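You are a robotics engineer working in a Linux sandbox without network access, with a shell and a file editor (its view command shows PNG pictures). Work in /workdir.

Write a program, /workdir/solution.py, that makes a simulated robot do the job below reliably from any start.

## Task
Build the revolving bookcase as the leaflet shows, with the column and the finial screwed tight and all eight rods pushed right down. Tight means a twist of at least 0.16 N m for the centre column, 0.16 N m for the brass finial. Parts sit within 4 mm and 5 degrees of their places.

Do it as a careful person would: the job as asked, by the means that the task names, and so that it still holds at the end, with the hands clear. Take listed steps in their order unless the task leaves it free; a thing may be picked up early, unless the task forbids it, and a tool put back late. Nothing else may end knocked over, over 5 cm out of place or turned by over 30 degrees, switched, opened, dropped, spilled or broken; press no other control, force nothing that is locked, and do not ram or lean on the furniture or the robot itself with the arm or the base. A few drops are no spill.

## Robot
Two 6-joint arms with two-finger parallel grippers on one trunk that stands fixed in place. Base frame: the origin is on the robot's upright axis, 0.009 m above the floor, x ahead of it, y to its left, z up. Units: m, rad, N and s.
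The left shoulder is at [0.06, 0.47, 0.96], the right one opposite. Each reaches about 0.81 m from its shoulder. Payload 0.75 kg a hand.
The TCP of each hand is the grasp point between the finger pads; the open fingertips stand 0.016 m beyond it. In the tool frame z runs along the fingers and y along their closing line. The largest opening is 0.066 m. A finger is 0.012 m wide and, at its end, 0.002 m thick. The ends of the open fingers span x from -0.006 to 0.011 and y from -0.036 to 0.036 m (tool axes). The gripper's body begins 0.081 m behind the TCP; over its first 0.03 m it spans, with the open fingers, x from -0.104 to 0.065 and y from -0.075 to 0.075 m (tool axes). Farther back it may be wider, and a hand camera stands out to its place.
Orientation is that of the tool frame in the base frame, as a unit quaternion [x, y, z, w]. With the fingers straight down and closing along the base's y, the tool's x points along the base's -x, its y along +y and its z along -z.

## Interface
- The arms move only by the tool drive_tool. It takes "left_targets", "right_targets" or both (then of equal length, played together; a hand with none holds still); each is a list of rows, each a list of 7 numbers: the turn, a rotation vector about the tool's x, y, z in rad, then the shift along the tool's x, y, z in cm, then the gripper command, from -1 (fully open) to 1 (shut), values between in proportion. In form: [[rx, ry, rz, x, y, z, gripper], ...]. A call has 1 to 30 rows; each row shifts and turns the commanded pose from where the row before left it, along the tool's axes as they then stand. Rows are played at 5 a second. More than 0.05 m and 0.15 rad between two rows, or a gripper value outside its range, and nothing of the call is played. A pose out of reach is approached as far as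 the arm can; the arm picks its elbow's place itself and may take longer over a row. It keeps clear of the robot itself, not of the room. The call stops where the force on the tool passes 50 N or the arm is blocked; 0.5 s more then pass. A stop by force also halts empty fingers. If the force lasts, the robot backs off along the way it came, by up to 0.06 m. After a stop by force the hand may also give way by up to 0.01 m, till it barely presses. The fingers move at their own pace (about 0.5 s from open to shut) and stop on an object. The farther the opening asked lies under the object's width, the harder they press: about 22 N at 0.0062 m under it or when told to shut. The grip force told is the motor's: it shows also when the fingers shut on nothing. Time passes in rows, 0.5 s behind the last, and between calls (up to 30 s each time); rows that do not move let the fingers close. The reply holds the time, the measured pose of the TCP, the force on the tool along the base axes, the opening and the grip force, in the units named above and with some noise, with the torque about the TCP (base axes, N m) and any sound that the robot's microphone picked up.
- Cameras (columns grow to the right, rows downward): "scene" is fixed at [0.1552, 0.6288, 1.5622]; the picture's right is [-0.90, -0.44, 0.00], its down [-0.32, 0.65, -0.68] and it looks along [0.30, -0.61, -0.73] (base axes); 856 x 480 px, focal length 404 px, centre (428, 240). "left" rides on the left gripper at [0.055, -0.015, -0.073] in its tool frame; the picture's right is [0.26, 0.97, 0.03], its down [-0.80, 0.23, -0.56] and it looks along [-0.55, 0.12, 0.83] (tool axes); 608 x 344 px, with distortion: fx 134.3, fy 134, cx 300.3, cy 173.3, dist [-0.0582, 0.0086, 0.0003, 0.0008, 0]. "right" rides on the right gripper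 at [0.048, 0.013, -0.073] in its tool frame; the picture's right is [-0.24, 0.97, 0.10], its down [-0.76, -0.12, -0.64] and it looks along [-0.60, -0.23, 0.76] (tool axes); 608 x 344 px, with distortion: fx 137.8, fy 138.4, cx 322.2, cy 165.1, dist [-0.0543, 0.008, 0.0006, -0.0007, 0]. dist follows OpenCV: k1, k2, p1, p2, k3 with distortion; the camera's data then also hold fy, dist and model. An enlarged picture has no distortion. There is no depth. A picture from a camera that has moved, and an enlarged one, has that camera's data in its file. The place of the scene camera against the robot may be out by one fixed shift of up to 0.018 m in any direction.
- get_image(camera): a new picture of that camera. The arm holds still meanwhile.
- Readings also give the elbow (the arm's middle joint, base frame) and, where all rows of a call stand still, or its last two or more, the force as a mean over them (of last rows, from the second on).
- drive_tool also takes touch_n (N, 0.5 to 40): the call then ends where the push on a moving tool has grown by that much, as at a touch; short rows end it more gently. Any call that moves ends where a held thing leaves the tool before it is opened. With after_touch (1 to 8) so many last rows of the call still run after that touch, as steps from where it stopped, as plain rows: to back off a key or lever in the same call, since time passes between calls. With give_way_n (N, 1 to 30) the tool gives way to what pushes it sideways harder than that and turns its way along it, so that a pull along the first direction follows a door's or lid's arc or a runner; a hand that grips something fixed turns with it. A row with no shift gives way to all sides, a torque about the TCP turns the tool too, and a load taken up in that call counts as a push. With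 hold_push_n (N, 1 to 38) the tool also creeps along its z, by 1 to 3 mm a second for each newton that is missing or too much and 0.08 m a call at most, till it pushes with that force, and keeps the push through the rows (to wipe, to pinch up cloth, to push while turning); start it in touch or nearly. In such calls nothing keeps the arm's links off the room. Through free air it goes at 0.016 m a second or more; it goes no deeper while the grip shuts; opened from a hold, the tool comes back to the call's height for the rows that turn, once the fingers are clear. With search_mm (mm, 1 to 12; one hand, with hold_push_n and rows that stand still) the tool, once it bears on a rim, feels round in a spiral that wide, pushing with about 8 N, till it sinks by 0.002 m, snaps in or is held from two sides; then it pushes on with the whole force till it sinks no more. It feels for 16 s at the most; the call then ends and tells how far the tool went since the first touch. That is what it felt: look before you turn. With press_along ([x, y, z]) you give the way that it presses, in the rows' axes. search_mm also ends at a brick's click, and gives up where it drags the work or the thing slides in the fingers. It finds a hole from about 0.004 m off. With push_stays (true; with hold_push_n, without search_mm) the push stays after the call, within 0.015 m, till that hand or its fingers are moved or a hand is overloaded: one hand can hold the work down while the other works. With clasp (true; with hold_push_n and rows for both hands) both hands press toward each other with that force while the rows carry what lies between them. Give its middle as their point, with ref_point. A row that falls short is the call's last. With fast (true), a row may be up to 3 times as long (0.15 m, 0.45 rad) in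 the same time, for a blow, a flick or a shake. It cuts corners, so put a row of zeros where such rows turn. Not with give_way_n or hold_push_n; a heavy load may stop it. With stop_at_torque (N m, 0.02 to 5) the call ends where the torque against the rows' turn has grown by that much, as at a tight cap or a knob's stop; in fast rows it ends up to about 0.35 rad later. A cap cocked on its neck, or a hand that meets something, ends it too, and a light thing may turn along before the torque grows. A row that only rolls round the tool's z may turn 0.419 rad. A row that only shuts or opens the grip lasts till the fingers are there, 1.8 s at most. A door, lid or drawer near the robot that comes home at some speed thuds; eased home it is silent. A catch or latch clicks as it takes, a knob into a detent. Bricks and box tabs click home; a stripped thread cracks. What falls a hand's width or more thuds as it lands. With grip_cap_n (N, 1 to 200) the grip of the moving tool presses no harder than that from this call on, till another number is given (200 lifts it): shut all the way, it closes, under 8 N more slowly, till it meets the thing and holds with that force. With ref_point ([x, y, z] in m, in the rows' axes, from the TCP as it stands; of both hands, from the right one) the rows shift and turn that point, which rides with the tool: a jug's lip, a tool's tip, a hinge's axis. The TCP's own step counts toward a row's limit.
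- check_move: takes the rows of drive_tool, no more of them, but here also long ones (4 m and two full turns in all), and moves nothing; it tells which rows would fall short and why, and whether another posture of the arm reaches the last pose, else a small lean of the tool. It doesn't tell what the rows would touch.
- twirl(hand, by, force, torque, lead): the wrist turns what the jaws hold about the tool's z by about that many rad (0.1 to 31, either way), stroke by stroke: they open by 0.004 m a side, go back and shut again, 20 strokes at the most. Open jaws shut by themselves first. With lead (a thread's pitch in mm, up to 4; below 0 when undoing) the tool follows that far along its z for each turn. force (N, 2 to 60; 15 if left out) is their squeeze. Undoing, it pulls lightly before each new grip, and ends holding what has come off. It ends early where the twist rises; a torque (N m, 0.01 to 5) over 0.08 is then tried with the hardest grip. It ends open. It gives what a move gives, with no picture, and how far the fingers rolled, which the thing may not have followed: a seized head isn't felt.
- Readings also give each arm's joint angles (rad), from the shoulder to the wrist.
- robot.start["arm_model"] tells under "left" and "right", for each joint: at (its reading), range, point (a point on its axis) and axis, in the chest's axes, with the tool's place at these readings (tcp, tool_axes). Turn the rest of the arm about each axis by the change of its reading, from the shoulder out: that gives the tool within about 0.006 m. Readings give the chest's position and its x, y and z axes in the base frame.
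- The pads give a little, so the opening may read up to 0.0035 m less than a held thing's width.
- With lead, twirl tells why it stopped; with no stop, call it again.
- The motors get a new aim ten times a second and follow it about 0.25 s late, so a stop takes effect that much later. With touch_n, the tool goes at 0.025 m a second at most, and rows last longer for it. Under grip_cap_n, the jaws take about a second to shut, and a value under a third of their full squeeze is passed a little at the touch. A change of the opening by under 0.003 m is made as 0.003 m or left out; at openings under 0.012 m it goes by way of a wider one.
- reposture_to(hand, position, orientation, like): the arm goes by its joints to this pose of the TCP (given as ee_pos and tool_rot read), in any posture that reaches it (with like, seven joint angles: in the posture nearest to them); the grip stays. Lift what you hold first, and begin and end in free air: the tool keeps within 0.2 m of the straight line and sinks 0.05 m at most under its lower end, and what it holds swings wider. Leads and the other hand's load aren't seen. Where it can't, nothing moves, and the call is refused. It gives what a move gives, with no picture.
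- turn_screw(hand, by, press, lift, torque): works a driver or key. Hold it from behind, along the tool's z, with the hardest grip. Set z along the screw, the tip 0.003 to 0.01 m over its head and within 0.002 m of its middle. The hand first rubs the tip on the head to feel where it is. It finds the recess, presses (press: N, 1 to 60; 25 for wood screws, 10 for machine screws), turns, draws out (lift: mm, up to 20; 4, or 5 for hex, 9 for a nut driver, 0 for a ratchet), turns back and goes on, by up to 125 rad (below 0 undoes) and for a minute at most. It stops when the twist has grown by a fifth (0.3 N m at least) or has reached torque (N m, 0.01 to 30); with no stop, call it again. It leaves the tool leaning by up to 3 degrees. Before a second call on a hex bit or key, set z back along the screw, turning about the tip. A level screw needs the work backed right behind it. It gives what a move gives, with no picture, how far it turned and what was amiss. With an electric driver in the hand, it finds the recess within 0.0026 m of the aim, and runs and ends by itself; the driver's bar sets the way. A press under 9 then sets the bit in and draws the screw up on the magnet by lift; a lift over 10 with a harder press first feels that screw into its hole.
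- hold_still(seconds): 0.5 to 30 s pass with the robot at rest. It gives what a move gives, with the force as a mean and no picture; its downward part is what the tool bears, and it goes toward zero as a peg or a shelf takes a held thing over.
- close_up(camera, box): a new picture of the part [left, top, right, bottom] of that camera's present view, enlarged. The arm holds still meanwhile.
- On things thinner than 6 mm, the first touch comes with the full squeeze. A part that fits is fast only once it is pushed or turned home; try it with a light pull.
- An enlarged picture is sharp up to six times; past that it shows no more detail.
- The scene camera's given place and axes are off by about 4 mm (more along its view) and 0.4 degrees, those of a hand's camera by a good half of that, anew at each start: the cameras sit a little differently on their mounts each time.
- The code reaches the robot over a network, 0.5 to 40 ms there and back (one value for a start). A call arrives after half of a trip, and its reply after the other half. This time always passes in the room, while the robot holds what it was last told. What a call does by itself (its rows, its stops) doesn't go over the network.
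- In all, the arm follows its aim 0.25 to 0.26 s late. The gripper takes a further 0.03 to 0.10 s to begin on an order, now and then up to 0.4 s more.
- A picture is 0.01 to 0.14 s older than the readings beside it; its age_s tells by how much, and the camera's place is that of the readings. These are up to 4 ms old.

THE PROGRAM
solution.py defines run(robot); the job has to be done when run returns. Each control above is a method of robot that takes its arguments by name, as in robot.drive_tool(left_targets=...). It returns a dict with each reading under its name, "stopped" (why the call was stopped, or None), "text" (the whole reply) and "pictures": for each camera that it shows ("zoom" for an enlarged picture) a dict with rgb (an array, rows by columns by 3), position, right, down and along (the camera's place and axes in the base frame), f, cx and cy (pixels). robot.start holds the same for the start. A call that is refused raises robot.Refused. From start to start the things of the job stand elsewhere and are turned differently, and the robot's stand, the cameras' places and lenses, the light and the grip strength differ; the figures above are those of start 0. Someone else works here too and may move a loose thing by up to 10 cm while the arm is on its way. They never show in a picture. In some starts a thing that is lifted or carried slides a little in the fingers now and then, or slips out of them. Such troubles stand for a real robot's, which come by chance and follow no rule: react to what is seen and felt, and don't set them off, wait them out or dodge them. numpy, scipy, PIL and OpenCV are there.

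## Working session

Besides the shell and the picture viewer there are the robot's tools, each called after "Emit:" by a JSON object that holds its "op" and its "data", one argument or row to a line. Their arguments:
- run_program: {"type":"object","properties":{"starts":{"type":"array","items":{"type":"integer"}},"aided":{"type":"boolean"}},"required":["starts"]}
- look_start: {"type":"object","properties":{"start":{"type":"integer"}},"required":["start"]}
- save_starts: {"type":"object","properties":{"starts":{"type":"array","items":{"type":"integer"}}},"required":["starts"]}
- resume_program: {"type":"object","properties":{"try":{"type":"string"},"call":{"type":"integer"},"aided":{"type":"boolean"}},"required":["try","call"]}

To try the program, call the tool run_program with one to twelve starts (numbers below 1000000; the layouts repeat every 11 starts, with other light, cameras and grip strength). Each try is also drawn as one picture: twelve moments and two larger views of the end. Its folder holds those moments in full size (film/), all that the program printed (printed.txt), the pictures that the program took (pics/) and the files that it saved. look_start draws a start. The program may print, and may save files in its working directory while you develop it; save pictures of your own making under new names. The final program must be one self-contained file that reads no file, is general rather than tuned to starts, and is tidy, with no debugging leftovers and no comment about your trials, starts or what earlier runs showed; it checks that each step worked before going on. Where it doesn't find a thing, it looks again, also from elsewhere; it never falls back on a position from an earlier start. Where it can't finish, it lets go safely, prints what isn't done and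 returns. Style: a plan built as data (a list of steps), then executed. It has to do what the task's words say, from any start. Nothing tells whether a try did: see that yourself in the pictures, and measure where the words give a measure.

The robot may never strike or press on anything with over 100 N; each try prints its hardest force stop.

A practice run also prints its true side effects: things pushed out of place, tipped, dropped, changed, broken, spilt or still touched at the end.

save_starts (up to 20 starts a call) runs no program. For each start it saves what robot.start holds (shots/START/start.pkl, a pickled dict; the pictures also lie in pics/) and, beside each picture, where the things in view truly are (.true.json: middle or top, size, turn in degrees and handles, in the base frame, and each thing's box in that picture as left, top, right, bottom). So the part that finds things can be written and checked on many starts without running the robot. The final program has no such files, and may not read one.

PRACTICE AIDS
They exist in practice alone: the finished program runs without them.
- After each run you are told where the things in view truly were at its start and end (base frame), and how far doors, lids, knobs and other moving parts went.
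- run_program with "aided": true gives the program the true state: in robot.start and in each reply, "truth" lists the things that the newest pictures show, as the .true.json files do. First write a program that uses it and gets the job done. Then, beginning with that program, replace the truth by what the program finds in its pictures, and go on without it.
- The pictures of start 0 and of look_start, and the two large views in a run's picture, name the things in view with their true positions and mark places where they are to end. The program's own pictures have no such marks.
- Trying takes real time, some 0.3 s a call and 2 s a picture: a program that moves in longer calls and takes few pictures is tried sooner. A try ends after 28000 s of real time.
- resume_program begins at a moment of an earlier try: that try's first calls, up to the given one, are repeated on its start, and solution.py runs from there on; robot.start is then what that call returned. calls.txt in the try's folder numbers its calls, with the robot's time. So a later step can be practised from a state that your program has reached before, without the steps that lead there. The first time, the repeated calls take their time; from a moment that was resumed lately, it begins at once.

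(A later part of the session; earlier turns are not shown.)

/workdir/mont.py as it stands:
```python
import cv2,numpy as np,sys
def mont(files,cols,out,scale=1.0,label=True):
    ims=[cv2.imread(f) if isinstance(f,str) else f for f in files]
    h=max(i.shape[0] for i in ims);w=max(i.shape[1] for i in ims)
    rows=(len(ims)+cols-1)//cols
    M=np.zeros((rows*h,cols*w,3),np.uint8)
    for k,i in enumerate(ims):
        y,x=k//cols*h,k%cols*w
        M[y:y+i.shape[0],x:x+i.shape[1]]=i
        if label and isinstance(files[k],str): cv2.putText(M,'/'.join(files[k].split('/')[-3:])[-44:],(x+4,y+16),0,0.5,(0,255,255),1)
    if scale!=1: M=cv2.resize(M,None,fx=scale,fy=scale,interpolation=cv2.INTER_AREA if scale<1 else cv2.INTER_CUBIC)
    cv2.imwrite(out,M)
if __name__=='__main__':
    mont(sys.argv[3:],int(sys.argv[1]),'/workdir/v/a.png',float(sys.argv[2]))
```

```bash
cd /workdir && wc -l src/*.py && cat l.sh o.sh && cat build.py
```

```text
   105 src/a_geom.py
   239 src/b_shapes.py
   199 src/b_tree.py
   276 src/c_vision.py
    78 src/d_kin.py
   216 src/e_arm.py
   199 src/f_scene.py
   160 src/g_plan.py
   507 src/h_hands.py
   452 src/i_job.py
  2431 total
#!/bin/bash
# l.sh RUNDIR FROM TO [grep -E pattern]
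awk -v a=$2 -v b=$3 '/^\[/{n=substr($1,2)+0; if(n>=a&&n<=b&&$2!="part"&&$2!="Traceback")print}' runs/$1/log.txt | grep -E "${4:-.}" | sed -E 's/ +/ /g; s/\[ /[/g; s/ \]/]/g; s/-0\.([] ])/0\1/g; s/\.([] ])/\1/g; s/ \[0 0 0\]//g; s/([^0-9])0\.([0-9])/\1.\2/g' | sed -E 's/([0-9])\.\./\1./g' | cut -c1-170
#!/bin/bash
# o.sh RUNDIR COLS SCALE n n n...
d=runs/$1; c=$2; s=$3; shift 3; rm -f v/a.png
python3 mont.py $c $s $(for n in "$@"; do printf "$d/o%04d.jpg " $n; done)
"""build.py [final] [last=N] [ck=path] [loose=N setbacks allowed] [first=step] [rec: recover first] [x=extra.py]"""
import sys,glob,base64,zlib
a=dict((x.split('=')+[1])[:2] for x in sys.argv[1:])
s=''.join(open(f).read() for f in sorted(glob.glob('/workdir/src/*.py')))
if 'final' not in a:
    s+=open('/workdir/z_dev.py').read()
    s+='\nLAST=%s\nSTRICT=%s\nRESUME=%r\n'%(a.get('last',99),'%s\nFIRST=%s'%(a.get('loose',0),a.get('first',0)),base64.b64encode(zlib.compress(open(a['ck'],'rb').read())) if 'ck' in a else None)
    if 'rec' in a: s+='D.resumed=True\n'
    if 'x' in a: s+=open(a['x']).read()
compile(s,'solution.py','exec')
open('/workdir/solution.py','w').write(s)
```

```bash
cd /workdir && cat src/h_hands.py
```

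```text
# ---------------------------------------------------------------- taking, carrying and setting down

Handle = namedtuple("Handle", "spots pad opening leans cants", defaults=[(0,)])
Move = namedtuple("Move", "cost arm handle hold choice")

STANDING = {
    "foot": Handle([(0, 0, 48)], (2, 6), 44, range(0, 61, 10)),
    "ring": Handle([(0, 0, 6)], (3, 13), 64, range(-10, 31, 10)),
    "shelf": Handle([(0, 0, 25)], (3, 13), 64, range(-10, 51, 10)),
    "column": Handle([(0, 0, 114)], (1, 13), 62, range(-10, 51, 10)),
    "partition": Handle([(x, 0, 134) for x in (0, -22, 22, -44, 44)], (3, 13), 32, range(-70, 71, 10), range(-25, 26, 5)),
    "top": Handle([(0, 0, 17)], (3, 13), 64, range(-10, 41, 10)),
    "rod": Handle([(0, 0, 180)], (3, 13), 34, range(-30, 61, 10)),
    "finial": Handle([(0, 0, 7)], (1, 13), 54, range(-10, 31, 10)),
}
ACROSS = [side * lean for side in (1, -1) for lean in (45, 50, 60, 75, 90, 110, 130)]
LYING = {
    "ring": Handle([(0, 0, 8)], (3, 11), 64, ACROSS),
    "column": Handle([(0, 0, z) for z in (74, 40, 8, 117)], (3, 8), 52, ACROSS),
    "rod": Handle([(0, 0, z) for z in (179, 145, 110, 75, 40)], (3, 13.5), 24, ACROSS),
    "finial": Handle([(0, 0, 8)], (3, 9), 48, ACROSS),
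}
OUTER_END = Handle([(x, 0, z) for x in (-54, 54) for z in (60, 85)], (3, 13), 30, [*range(-90, -49, 10), *range(50, 91, 10)])
IN_GRIP = spread([1, 0.3, 1], [1.2, 2, 1])
SLIPPED = spread([2, 0.3, 3], [2, 6, 3])
SEATED = spread([0.3, 0.3, 0.7], [0.4, 0.4, 2])
LOOSE = {
    ("shelf", "foot"): spread(0.3, [0.3, 0.3, 6]),
    ("top", "column"): spread(0.3, [0.2, 0.2, 6]),
    ("partition", "shelf"): spread([0.5, 0.5, 2], [3, 0.4, 0.2]),
    ("rod", "shelf"): spread([1, 1, 4], [1.5, 1.5, 0]),
}
STROKE, PITCH, TIGHT = 2.3, 1.4 * MM, 0.18


def lies(part, frame):
    return part.kind in LYING and tilt(frame) > 1


def holds_on(part, frame, liking=None, handle=None):
    """The handle of a part that rests at a frame, the tool poses on it in the part's frame, and what each costs."""
    lying = lies(part, frame)
    handle = handle or (LYING if lying else STANDING)[part.kind]
    spins = bearing(-frame[2, :3]) + np.arange(-24, 25, 8) * DEG if lying else [0, np.pi] if part.kind == "partition" else SPINS
    spot, spin, lean, cant = (grid.ravel() for grid in np.meshgrid(
        range(len(handle.spots)), spins, np.array(handle.leans) * DEG, np.array(handle.cants) * DEG))
    axes = rotations(2, spin + np.pi * (lying & (lean < 0))) @ rotations(1, -lean) @ rotations(0, cant) @ POINTING_DOWN
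    spots = np.array(handle.spots)[spot] * part.size * MM
    cost = 0.8 * lean ** 2 + 30 * cant ** 2 + 10 * (axes[:, :, 1] @ frame[2, :3]) ** 2 + 600 * spots[:, 0] ** 2 + lying * np.sqrt(spot)
    return handle, pose(spots - axes @ pad(handle), axes), cost + (liking(axes) if liking else 0)


def squeezed(holds, handle):
    """The holds once the part is free, and the fingers have pressed it nearly square with them."""
    cant = np.arcsin(holds[..., 1, 2] * holds[..., 1, 1].round()) * (len(handle.cants) > 1)
    return holds @ pose(pad(handle), rotations(0, cant - np.clip(cant, -5 * DEG, 5 * DEG))) @ pose(-pad(handle))


def plumb(axes):
    """Allows only holds along the part's axis."""
    return np.where(axes[:, 2, 2] < -0.999, 0, np.inf)


def leverage(arm, tools):
    """A cost for tool poses so far out that the shoulder can hardly raise a board there."""
    return 3 * ramp(away(tools[:, :3, 3] - 0.13 * tools[:, :3, 2], arm.shoulder), 0.48, 0.56) ** 2


def pad(handle):
    return MM * np.array([handle.pad[0], 0, handle.pad[1]])


def tool_for(part, frame, shift=np.zeros(3)):
    """The tool pose that has the held part at a frame."""
    return shifted(frame, shift) @ inverse(part.offset)


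def in_holder(part):
    return getattr(part.parent, "kind", None) in HOLDERS


def headroom(part, handle):
    """How far over its hold the hand is clear of a part, or the part clear of its holder."""
    return max(50 * MM, part.corners()[:, 2].max() - part.at(handle.spots[0])[2] + 20 * MM)


class Hands:
    """Picks parts up, carries them and lowers them into place."""

    def __init__(self, scene):
        self.scene, self.belief, self.pilot = scene, scene.belief, Pilot(scene)
        self.focus, self.posts, self.origin, self.girth, self.lost = None, {}, None, 0.0, None

    def effort(self, arm, tools, rise):
        cost = 0.5 * sum(awkwardness(arm.linkage.solve(shifted(tools, height * EZ))) for height in (0, rise))
        return np.where(tools[..., 2, 3] - HAND_LENGTH * tools[..., 2, 2] > self.scene.height + 60 * MM, cost, np.inf)

    def crowded(self, arm, tools, cost, rise, part, handle):
        """The costs of the cheapest tool poses, raised where the hand has little room; infinite for the rest."""
        order = np.argsort(cost)[:min(500, np.isfinite(cost).sum())]
        out = np.full(len(cost), np.inf)
        if len(order):
            room = np.min([self.pilot.elbow_room(arm, arm.linkage.solve(shifted(tools[order], height * EZ)), handle.opening * MM, part)
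                           for height in (4 * MM, rise / 2, rise)], axis=0)
            out[order] = np.where(room > 7 * MM, cost[order] + ramp(room, 25 * MM, 7 * MM) ** 2, np.inf)
        return out

    def grips(self, arm, part, liking=None):
        """The handle of a part, the holds on it that an arm can take, and what each costs."""
        handle, holds, cost = holds_on(part, part.frame, liking)
        picks, lift = part.frame @ holds, headroom(part, handle)
        cost = self.crowded(arm, picks, cost + self.effort(arm, picks, lift), lift, part, handle)
        return handle, holds[np.isfinite(cost)], cost[np.isfinite(cost)]

    def plan(self, part, goals, rise, liking=None, extra=0.0, manner=None):
        """The best way to carry a part to one of the goal frames, or None.

        Costs come from the liking for each hold, the extra for each goal and the manner of each last tool pose."""
        moves = []
        for arm in self.scene.arms:
            handle, holds, cost = self.grips(arm, part, liking)
            if len(holds) and len(goals):
                places = (goals[:, None] @ squeezed(holds, handle)).reshape(-1, 4, 4)
                total = np.add.outer(np.broadcast_to(extra, len(goals)), cost).ravel() + self.effort(arm, places, rise)
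                total = self.crowded(arm, places, total + (manner(arm, places) if manner else 0), rise, part, handle)
                choice, hold = divmod(int(total.argmin()), len(holds))
                moves.append(Move(total.min(), arm, handle, holds[hold], choice))
        return min((move for move in moves if np.isfinite(move.cost)), key=lambda move: move.cost, default=None)

    def onward(self, part, stops, goals, rise, liking):
        """For each frame where the part might be stood on its way, the least cost of going on from there."""
        if not (len(stops) and len(goals)):
            return np.full(len(stops), np.inf)
        _, holds, cost = holds_on(part, stops[0], liking)
        return np.min([(self.effort(arm, stops[:, None] @ holds, 80 * MM) + cost
                        + self.effort(arm, goals[:, None] @ holds, rise).min(0)).min(1) for arm in self.scene.arms], axis=0)

    def employ(self, arm):
        """Gives the table to one arm, while the other watches the focus; with none, both park."""
        focus = arm and self.focus
        for other in self.scene.arms:
            if other is not arm and self.posts.get(other.name, other) is not focus:
                self.posts.pop(other.name, None)
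                if focus is None:
                    self.pilot.park(other)
                else:
                    self.pilot.watch(other, *focus)
                self.posts[other.name] = focus
        self.posts.pop(arm and arm.name, None)

    def leeway(self, part):
        """What may have moved when a part is not where it was."""
        for arm in self.scene.arms:
            if part is arm.load:
                return part, SLIPPED, arm.tool.frame @ pose(14 * MM * EZ)
        if in_holder(part):
            return part.parent, 0.25 * SLID, part.parent.frame
        while part.parent is not self.scene.table:
            if (part.kind, part.parent.kind) in LOOSE:
                return part, LOOSE[part.kind, part.parent.kind], part.frame
            part = part.parent
        return part, SLID, pose(part.ball()[0])

    def confirm(self, part, *cameras):
        """Updates a part from the first camera that shows it, beginning with the given ones."""
        for camera in dict.fromkeys((*cameras, self.scene.camera, *(arm.camera for arm in self.scene.arms))):
            if (self.scene.look(camera, part, self.leeway(part)) or 0) >= TRUSTED:
                return
        raise Setback(f"the {part.kind} is not where it was")

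    def outlooks(self, part):
        """Cameras to look at a part with: as they stand, and then those of hands that are brought up to it."""
        arms = sorted(self.scene.arms, key=lambda arm: away(part.place, arm.shoulder))
        yield from (arms[0].camera, self.scene.camera, arms[1].camera)
        for arm in arms * 2:
            with contextlib.suppress(Setback):
                self.employ(arm)
                self.pilot.inspect(arm, part, *[(0.22, 0.4), (0.4, 1.45)] * (part.kind == "partition"))
                yield arm.camera

    def examine(self, part):
        """Confirms a part, if need be by going to look at it."""
        if not any((self.scene.look(camera, part, self.leeway(part)) or 0) >= TRUSTED for camera in self.outlooks(part)):
            raise Setback(f"the {part.kind} is not where it was")

    def gauge(self, part, *cameras):
        """Measures how a part sits, from as many places as it takes, beginning with the given cameras."""
        if part.parent is not self.scene.table:
            self.belief.loosen(*self.leeway(part))
        for camera in itertools.chain(cameras, self.outlooks(part)):
            self.scene.look(camera, part, self.leeway(part))
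            spot = part.at(STANDING[part.kind].spots).mean(0)
            if any(self.belief.doubt(part, other, spot)[:3].max() < 1.5 * MM for other in (part.parent, camera)):
                return
        raise Setback(f"the pictures do not show how the {part.kind} sits")

    def seize(self, part, move):
        """Comes down on a part with a look at each stage, and shuts the fingers on it."""
        arm, handle = move.arm, move.handle
        self.employ(arm)
        arm.opening, lift = handle.opening * MM, headroom(part, handle)
        self.pilot.travel(arm, shifted(part.frame @ move.hold, lift * EZ))
        for height, tolerance in ((0.7 * lift, 4 * MM), (4 * MM, 2.5 * MM)):
            self.confirm(part, arm.camera)
            arm.settle(shifted(part.frame @ move.hold, height * EZ), tolerance)
        self.confirm(part, arm.camera)
        self.pinch(part, arm, handle, apply(part.frame @ move.hold, pad(handle)))

    def pinch(self, part, arm, handle, spot):
        arm.trim(Node(pose(pad(handle)), arm.tool), spot, tolerance=0.7 * MM)
        arm.jaws(0)
        across = arm.tool.frame[:3, 1]
        self.girth = 2 * (0.1 - cast_rays(spot - 0.1 * across, across[None], [part])[0][0])
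        if not -min(5 * MM, 0.65 * self.girth) < arm.width - self.girth < 3 * MM:
            arm.jaws(handle.opening * MM)
            raise Setback(f"the fingers missed the {part.kind}")

    def take(self, part, move):
        arm, lift = move.arm, headroom(part, move.handle)
        self.seize(part, move)
        spot = apply(part.frame @ move.hold, pad(move.handle))
        across = arm.tool.frame[:3, 1]
        centred = shifted(part.frame, across * (across @ (arm.tool.place - spot)))
        self.origin = Node(part.offset, part.parent), move
        self.scene.put(part, arm.tool, centred, IN_GRIP, arm.tool.frame @ pose(pad(move.handle)))
        arm.load = part
        arm.settle(self.pilot.above(arm, lift), 4 * MM)
        righting = inverse(squeezed(move.hold, move.handle)) @ move.hold
        part.offset = righting @ part.offset
        self.belief.loosen(part, np.r_[np.zeros(3), 0.4 * turn_of(righting[:3, :3])], arm.tool.frame @ pose(pad(move.handle)))
        self.sight(arm)

    def drag(self, part, move, shift):
        """Slides a seized part over the table. The more it has to be led, the more of its weight the hand takes."""
        arm, lead, done = move.arm, np.zeros(3), np.zeros(3)
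        start, origin = arm.tool.frame, part.frame
        for _ in range(20):
            stage = done + unit(shift - done) * min(norm(shift - done), 25 * MM)
            goal = arm.linkage.solve(shifted(start, stage + lead + (2 * MM + 0.25 * norm(lead)) * EZ))
            if norm(shift - done) < 4 * MM or norm(lead) > 45 * MM or not np.isfinite(goal).all():
                break
            arm.send([goal + np.sign(goal - arm.joints - SHOULDER) * PLAY] * 2, 4 * MM)
            done = level(arm.tool.place - start[:3, 3])
            lead += 0.6 * (stage - done)
            self.scene.rest(part, shifted(origin, done), spread([5, 5, 0.1], 0))
        self.let_go(arm, move.handle, 70 * MM)
        self.confirm(part, arm.camera)

    def let_go(self, arm, handle, rise):
        arm.load = None
        arm.ease()
        arm.jaws(handle.opening * MM)
        arm.glide(self.pilot.above(arm, rise))

    def sight(self, arm, host=None):
        """Updates the part in the hand, and the part that is to take it, from every camera that looks their way."""
        scene, part, leeway = self.scene, arm.load, self.leeway(arm.load)
        self.belief.loosen(part, 0.1 * SLIPPED, leeway[2])
        cameras = [arm.camera, scene.camera] + [scene.other(arm).camera] * bool(self.focus)
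        if host and max(scene.look(camera, host, self.leeway(host)) or 0 for camera in cameras) < TRUSTED:
            self.review(arm)
        for slip in (SLIPPED, 2.5 * SLIPPED):
            shares = {scene.look(camera, part, (part, slip, leeway[2])) for camera in cameras} - {None}
            if not shares or max(shares) >= TRUSTED:
                return
        raise Setback(f"the {part.kind} is not as it was in the fingers")

    def bring(self, arm, goal, depth, aside=np.zeros(3)):
        """Carries the part in the hand to where it begins to enter the goal node, the given depth over it."""
        self.pilot.travel(arm, tool_for(arm.load, goal.frame, aside + (depth + 22 * MM) * EZ))
        self.sight(arm, goal.parent)
        arm.settle(tool_for(arm.load, goal.frame, aside + (depth + 14 * MM) * EZ), 3 * MM, arm.load)

    def shortfall(self, arm, goal):
        """Eases off after a descent, and tells how far over its goal the part in the hand came to a stop."""
        lowest = arm.joints
        arm.ease()
        self.sight(arm)
        return (arm.linkage.forward(lowest) @ arm.load.offset)[2, 3] - goal.place[2]

    def lower(self, arm, goal, depth, slack=2.5 * MM):
        """Feeds the part in the hand down to the goal node. Where it catches, it is lifted a little and aimed anew."""
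        part, height = arm.load, depth
        for attempt in range(12):
            nudge = 0.5 * MM * np.sqrt(max(attempt - 1, 0)) * heading(2.4 * attempt)
            arm.settle(tool_for(part, goal.frame, nudge + (height + 6 * MM) * EZ), 2 * MM, part)
            self.sight(arm, goal.parent)
            arm.trim(part, goal.place + nudge + height * EZ, 6 * MM)
            if min(height, depth) < 11 * MM:
                arm.sink(tool_for(part, goal.frame, -2 * MM * EZ), 5.0, swinging=True)
            elif arm.sink(tool_for(part, goal.frame, (height - 2.5 * MM) * EZ), 6.0, swinging=True):
                arm.sink(tool_for(part, goal.frame, nudge - 2 * MM * EZ))
            height = self.shortfall(arm, goal)
            if height < slack:
                return
        raise Setback(f"the {part.kind} does not go down")

    def plunge(self, arm, goal, depth):
        """Runs a rod that is through the top board down into the shelf. The board holds its neck, so the wrist aims its tip."""
        rod = arm.load
        for attempt in range(14):
            mouth = arm.linkage.solve(tool_for(rod, goal.frame, depth * EZ))
            arm.settle(arm.linkage.forward(mouth + SHOULDER * 5 * MM / arm.levers[2, 1]), 1.5 * MM, rod)
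            self.sight(arm, goal.parent)
            way = arm.linkage.jacobian(arm.joints, rod.place)[:3, 1]
            if away(rod.place + way * (goal.place[2] + depth - rod.place[2]) / way[2], goal.place) < (2 + 0.1 * attempt) * MM:
                arm.sink(tool_for(rod, goal.frame, -2 * MM * EZ), 5.0, swinging=True)
                if self.shortfall(arm, goal) < 4 * MM:
                    return
        raise Setback("the rod does not find its hole in the shelf")

    def release(self, move, goal, rise):
        """Lets go of a part that has been lowered to its goal, once the hand no longer holds it askew."""
        arm, part = move.arm, move.arm.load
        self.square(arm, move.handle, tool_for(part, goal.frame))
        self.scene.put(part, goal.parent, goal.frame, SEATED)
        self.let_go(arm, move.handle, rise)
        self.review(arm)

    def seat(self, move, goal, depth, slack=2.5 * MM):
        self.bring(move.arm, goal, depth)
        self.lower(move.arm, goal, depth, slack)
        self.release(move, goal, depth + 15 * MM)

    def square(self, arm, handle, tool):
        """Shifts the pads, at their present height, to where the given tool pose has them."""
        pads = Node(pose(pad(handle)), arm.tool)
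        arm.trim(pads, pads.place + level(apply(tool, pad(handle)) - pads.place), tolerance=0.7 * MM)

    def regoal(self, arm, goals, rise, liking):
        """The move that takes the part in the hand, as it is now held, to the nearest goal within reach; else None."""
        move, tools = self.origin[1], tool_for(arm.load, goals)
        cost = self.effort(arm, tools, rise) + 5 * np.linalg.norm(tools - arm.tool.frame, axis=(1, 2))
        cost += liking(move.hold[None, :3, :3]) if liking else 0
        return move._replace(choice=cost.argmin()) if np.isfinite(cost).any() else None

    def put_back(self):
        """Returns the part in the hand to where it was taken from."""
        home, move = self.origin
        if home.parent is self.scene.table:
            self.set_down(move, home.frame)
        else:
            self.seat(move, home, 32 * MM, 10 * MM)

    def put_down(self):
        """Lowers the part in the hand onto whatever is below it, and lets go."""
        move = self.origin[1]
        move.arm.sink(shifted(move.arm.tool.frame, (self.scene.height - move.arm.tool.place[2]) * EZ), 5.0)
        self.let_go(move.arm, move.handle, 50 * MM)

    def disengage(self, arm):
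        """After a setback: draws the hand up, and opens it unless it still carries a part."""
        part = arm.load
        arm.ease()
        if part and arm.width < max(self.girth - 12 * MM, 2 * MM):
            home, arm.load, self.lost = self.origin[0], None, part.place
            self.scene.put(part, home.parent, home.frame, spread([2, 2, 0.5], [1, 1, 2]))
        if not arm.load:
            arm.jaws(max(arm.opening, min(arm.width + 22 * MM, WIDEST)))
        arm.glide(self.pilot.above(arm, 15 * MM if arm.load else 50 * MM))

    def review(self, arm):
        """Looks how far the bookcase slid, and its boards turned, under the hand."""
        scene = self.scene
        self.belief.loosen(scene.the("foot"), 0.1 * SLID)
        for part in self.boards or [scene.the("foot")]:
            self.belief.loosen(part, spread(0, [0, 0, 1.5]))
            views = [scene.view(camera, part.corners(), 30 * MM) for camera in (scene.camera, scene.other(arm).camera)]
            if max(scene.observe(view, part, self.leeway(part)) or 0 for view in views) < TRUSTED:
                self.reacquire(part, views)

    def reacquire(self, board, views):
        """Finds a board of the bookcase that has turned or slid a long way."""
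        start, slid = board.offset, self.leeway(self.scene.the("foot"))
        self.belief.loosen(board, spread(0, [0, 0, 5]))
        for angle in sorted(np.arange(-40, 41, 10) * DEG, key=abs):
            board.offset = start @ upright(np.zeros(3), angle)
            if any((self.scene.observe(view, board, slid) or 0) >= TRUSTED for view in views):
                return
        board.offset = start

    def wind(self, arm, force=0.0):
        """Turns the gripped part clockwise, as far as the wrist goes; tells whether it got tight on the way."""
        stiff = False
        while arm.joints[5] < STROKE - 0.1:
            arm.press(force, min(0.4 if stiff else 0.77, STROKE - arm.joints[5]))
            if stiff and arm.torque[2] > TIGHT:
                return True
            stiff = arm.torque[2] > TIGHT
        return False

    def start_thread(self, arm, goal):
        """Sets the part in the hand on its thread and gives it a first turn, until it withstands a light pull."""
        part = arm.load
        goal.offset = goal.offset @ upright(np.zeros(3), arm.linkage.solve(tool_for(part, goal.frame))[5] + STROKE)
        for _ in range(4):
            self.bring(arm, goal, 5 * MM)
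            self.lower(arm, goal, 5 * MM, 2 * MM)
            self.wind(arm, 5.0)
            height = arm.tool.place[2]
            arm.press(-6.0)
            if arm.tool.place[2] < height + 3 * MM:
                return
            arm.glide(self.pilot.above(arm, 15 * MM))
        raise Setback(f"the {part.kind} does not catch the thread")

    def tighten(self, part, move):
        """Screws a part down, stroke by stroke, with the open fingers already around it."""
        arm, handle = move.arm, move.handle
        for _ in range(11):
            arm.follow(np.linspace(arm.joints, np.r_[arm.joints[:5], -STROKE], 4)[1:])
            self.belief.loosen(part, spread([0, 0, 0.5], 0))
            self.review(arm)
            self.confirm(part, self.scene.other(arm).camera, arm.camera)
            spot, axes = part.at(handle.spots[0]), swing(arm.tool.axis, -EZ) @ arm.tool.frame[:3, :3]
            arm.settle(pose(spot - axes @ pad(handle) + 2 * MM * EZ, axes), 2.5 * MM)
            self.pinch(part, arm, handle, spot)
            tight = self.wind(arm)
            part.offset = shifted(part.offset, -PITCH * (arm.joints[5] + STROKE) / (2 * np.pi) * EZ)
            self.let_go(arm, handle, headroom(part, handle) if tight else 5 * MM)
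            if tight:
                return
        raise Setback(f"the {part.kind} does not get tight")

    def revolve(self, parts, angle):
        """Turns the bookcase on its foot by one of the given parts."""
        hub, stages = pose(self.scene.the("foot").place), 1 + int(abs(angle) / (31 * DEG))
        arc = hub @ pose(axes=rotations(2, np.linspace(0, angle, 15 * stages + 1))) @ inverse(hub)
        choices = []
        for part, arm in itertools.product(parts, self.scene.arms):
            outward = unit(level(part.place - hub[:3, 3])) @ part.frame[:3, :3]
            handle, holds, cost = self.grips(arm, part, lambda axes: 3 * (axes[:, :, 1] @ outward) ** 2 + 300 * axes[:, 2, 1] ** 2)
            cost = cost + self.effort(arm, arc[::5, None] @ part.frame @ holds, 50 * MM).max(0)
            choices += [(Move(cost[k], arm, handle, holds[k], 0), part) for k in np.flatnonzero(np.isfinite(cost))]
        if not choices:
            raise Setback("nothing by which to turn the bookcase is within reach")
        move, part = min(choices, key=lambda choice: choice[0].cost)
        self.seize(part, move)
        for stage in np.split(move.arm.linkage.solve(arc[1:] @ move.arm.tool.frame), stages):
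            move.arm.follow(stage, 0.3)
            self.spin(angle / stages)
        self.review(move.arm)
        self.square(move.arm, move.handle, part.frame @ move.hold)
        self.let_go(move.arm, move.handle, 40 * MM)
        self.review(move.arm)

    def flank(self, part):
        """The best way to come at a partition's outer end from the side."""
        handle, holds, liking = holds_on(part, part.frame, handle=OUTER_END)
        moves = []
        for arm in self.scene.arms:
            cost = liking
            for tools in part.frame @ holds @ pose(np.outer([0, -60 * MM], EZ))[:, None]:
                cost = self.crowded(arm, tools, cost + self.effort(arm, tools, 0), 0, part, handle)
            moves.append(Move(cost.min(), arm, handle, holds[cost.argmin()], 0))
        return min(moves, key=lambda move: move.cost)

    def right(self, part):
        """Stands a leaning partition up, by shutting the fingers where its outer end belongs."""
        cost, arm, handle, hold, _ = self.flank(part)
        if not np.isfinite(cost):
            raise Setback("the leaning partition is out of reach")
        self.employ(arm)
        arm.opening = handle.opening * MM
        self.pilot.travel(arm, part.frame @ hold @ pose(-60 * MM * EZ))
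        self.confirm(part.parent, arm.camera)
        for back in (22 * MM, 0):
            arm.settle(part.frame @ hold @ pose(-back * EZ), 1.5 * MM)
        self.pinch(part, arm, handle, apply(part.frame @ hold, pad(handle)))
        self.let_go(arm, handle, 60 * MM)
        self.review(arm)

    @property
    def boards(self):
        """The boards that are on the bookcase's axis."""
        return [board for board in map(self.scene.the, ("shelf", "top")) if board.parent in self.scene.parts]

    def spin(self, angle):
        for board in self.boards:
            board.offset = board.offset @ upright(np.zeros(3), angle)

    def present(self, levers, angles, planner):
        """Revolves the bookcase, by one of the levers, to the angle at which the planner finds the best move."""
        def cost_after(angle):
            self.spin(angle)
            move = planner()
            self.spin(-angle)
            return min(move.cost if move else 99, 99) + 0.3 * abs(angle) + 0.15 * bool(angle)

        best = min(angles, key=cost_after)
        count = int(np.ceil(abs(best) / (91 * DEG)))
        for _ in range(count):
            self.revolve(levers, best / count)

    def set_down(self, move, goal):
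        """Stands the part in the hand on the table, and lets go once the table bears it."""
        arm, part = move.arm, move.arm.load
        self.pilot.travel(arm, tool_for(part, goal, 35 * MM * EZ))
        self.sight(arm)
        arm.settle(tool_for(part, goal, 8 * MM * EZ), 3 * MM, part)
        if arm.sink(tool_for(part, goal, -10 * MM * EZ), 5.0):
            raise Setback(f"nothing bears the {part.kind} here")
        self.scene.rest(part, pose(part.place, goal[:3, :3]), spread([2, 2, 0.1], [0, 0, 2]))
        self.let_go(arm, move.handle, headroom(part, move.handle))
        self.confirm(part, arm.camera)
```

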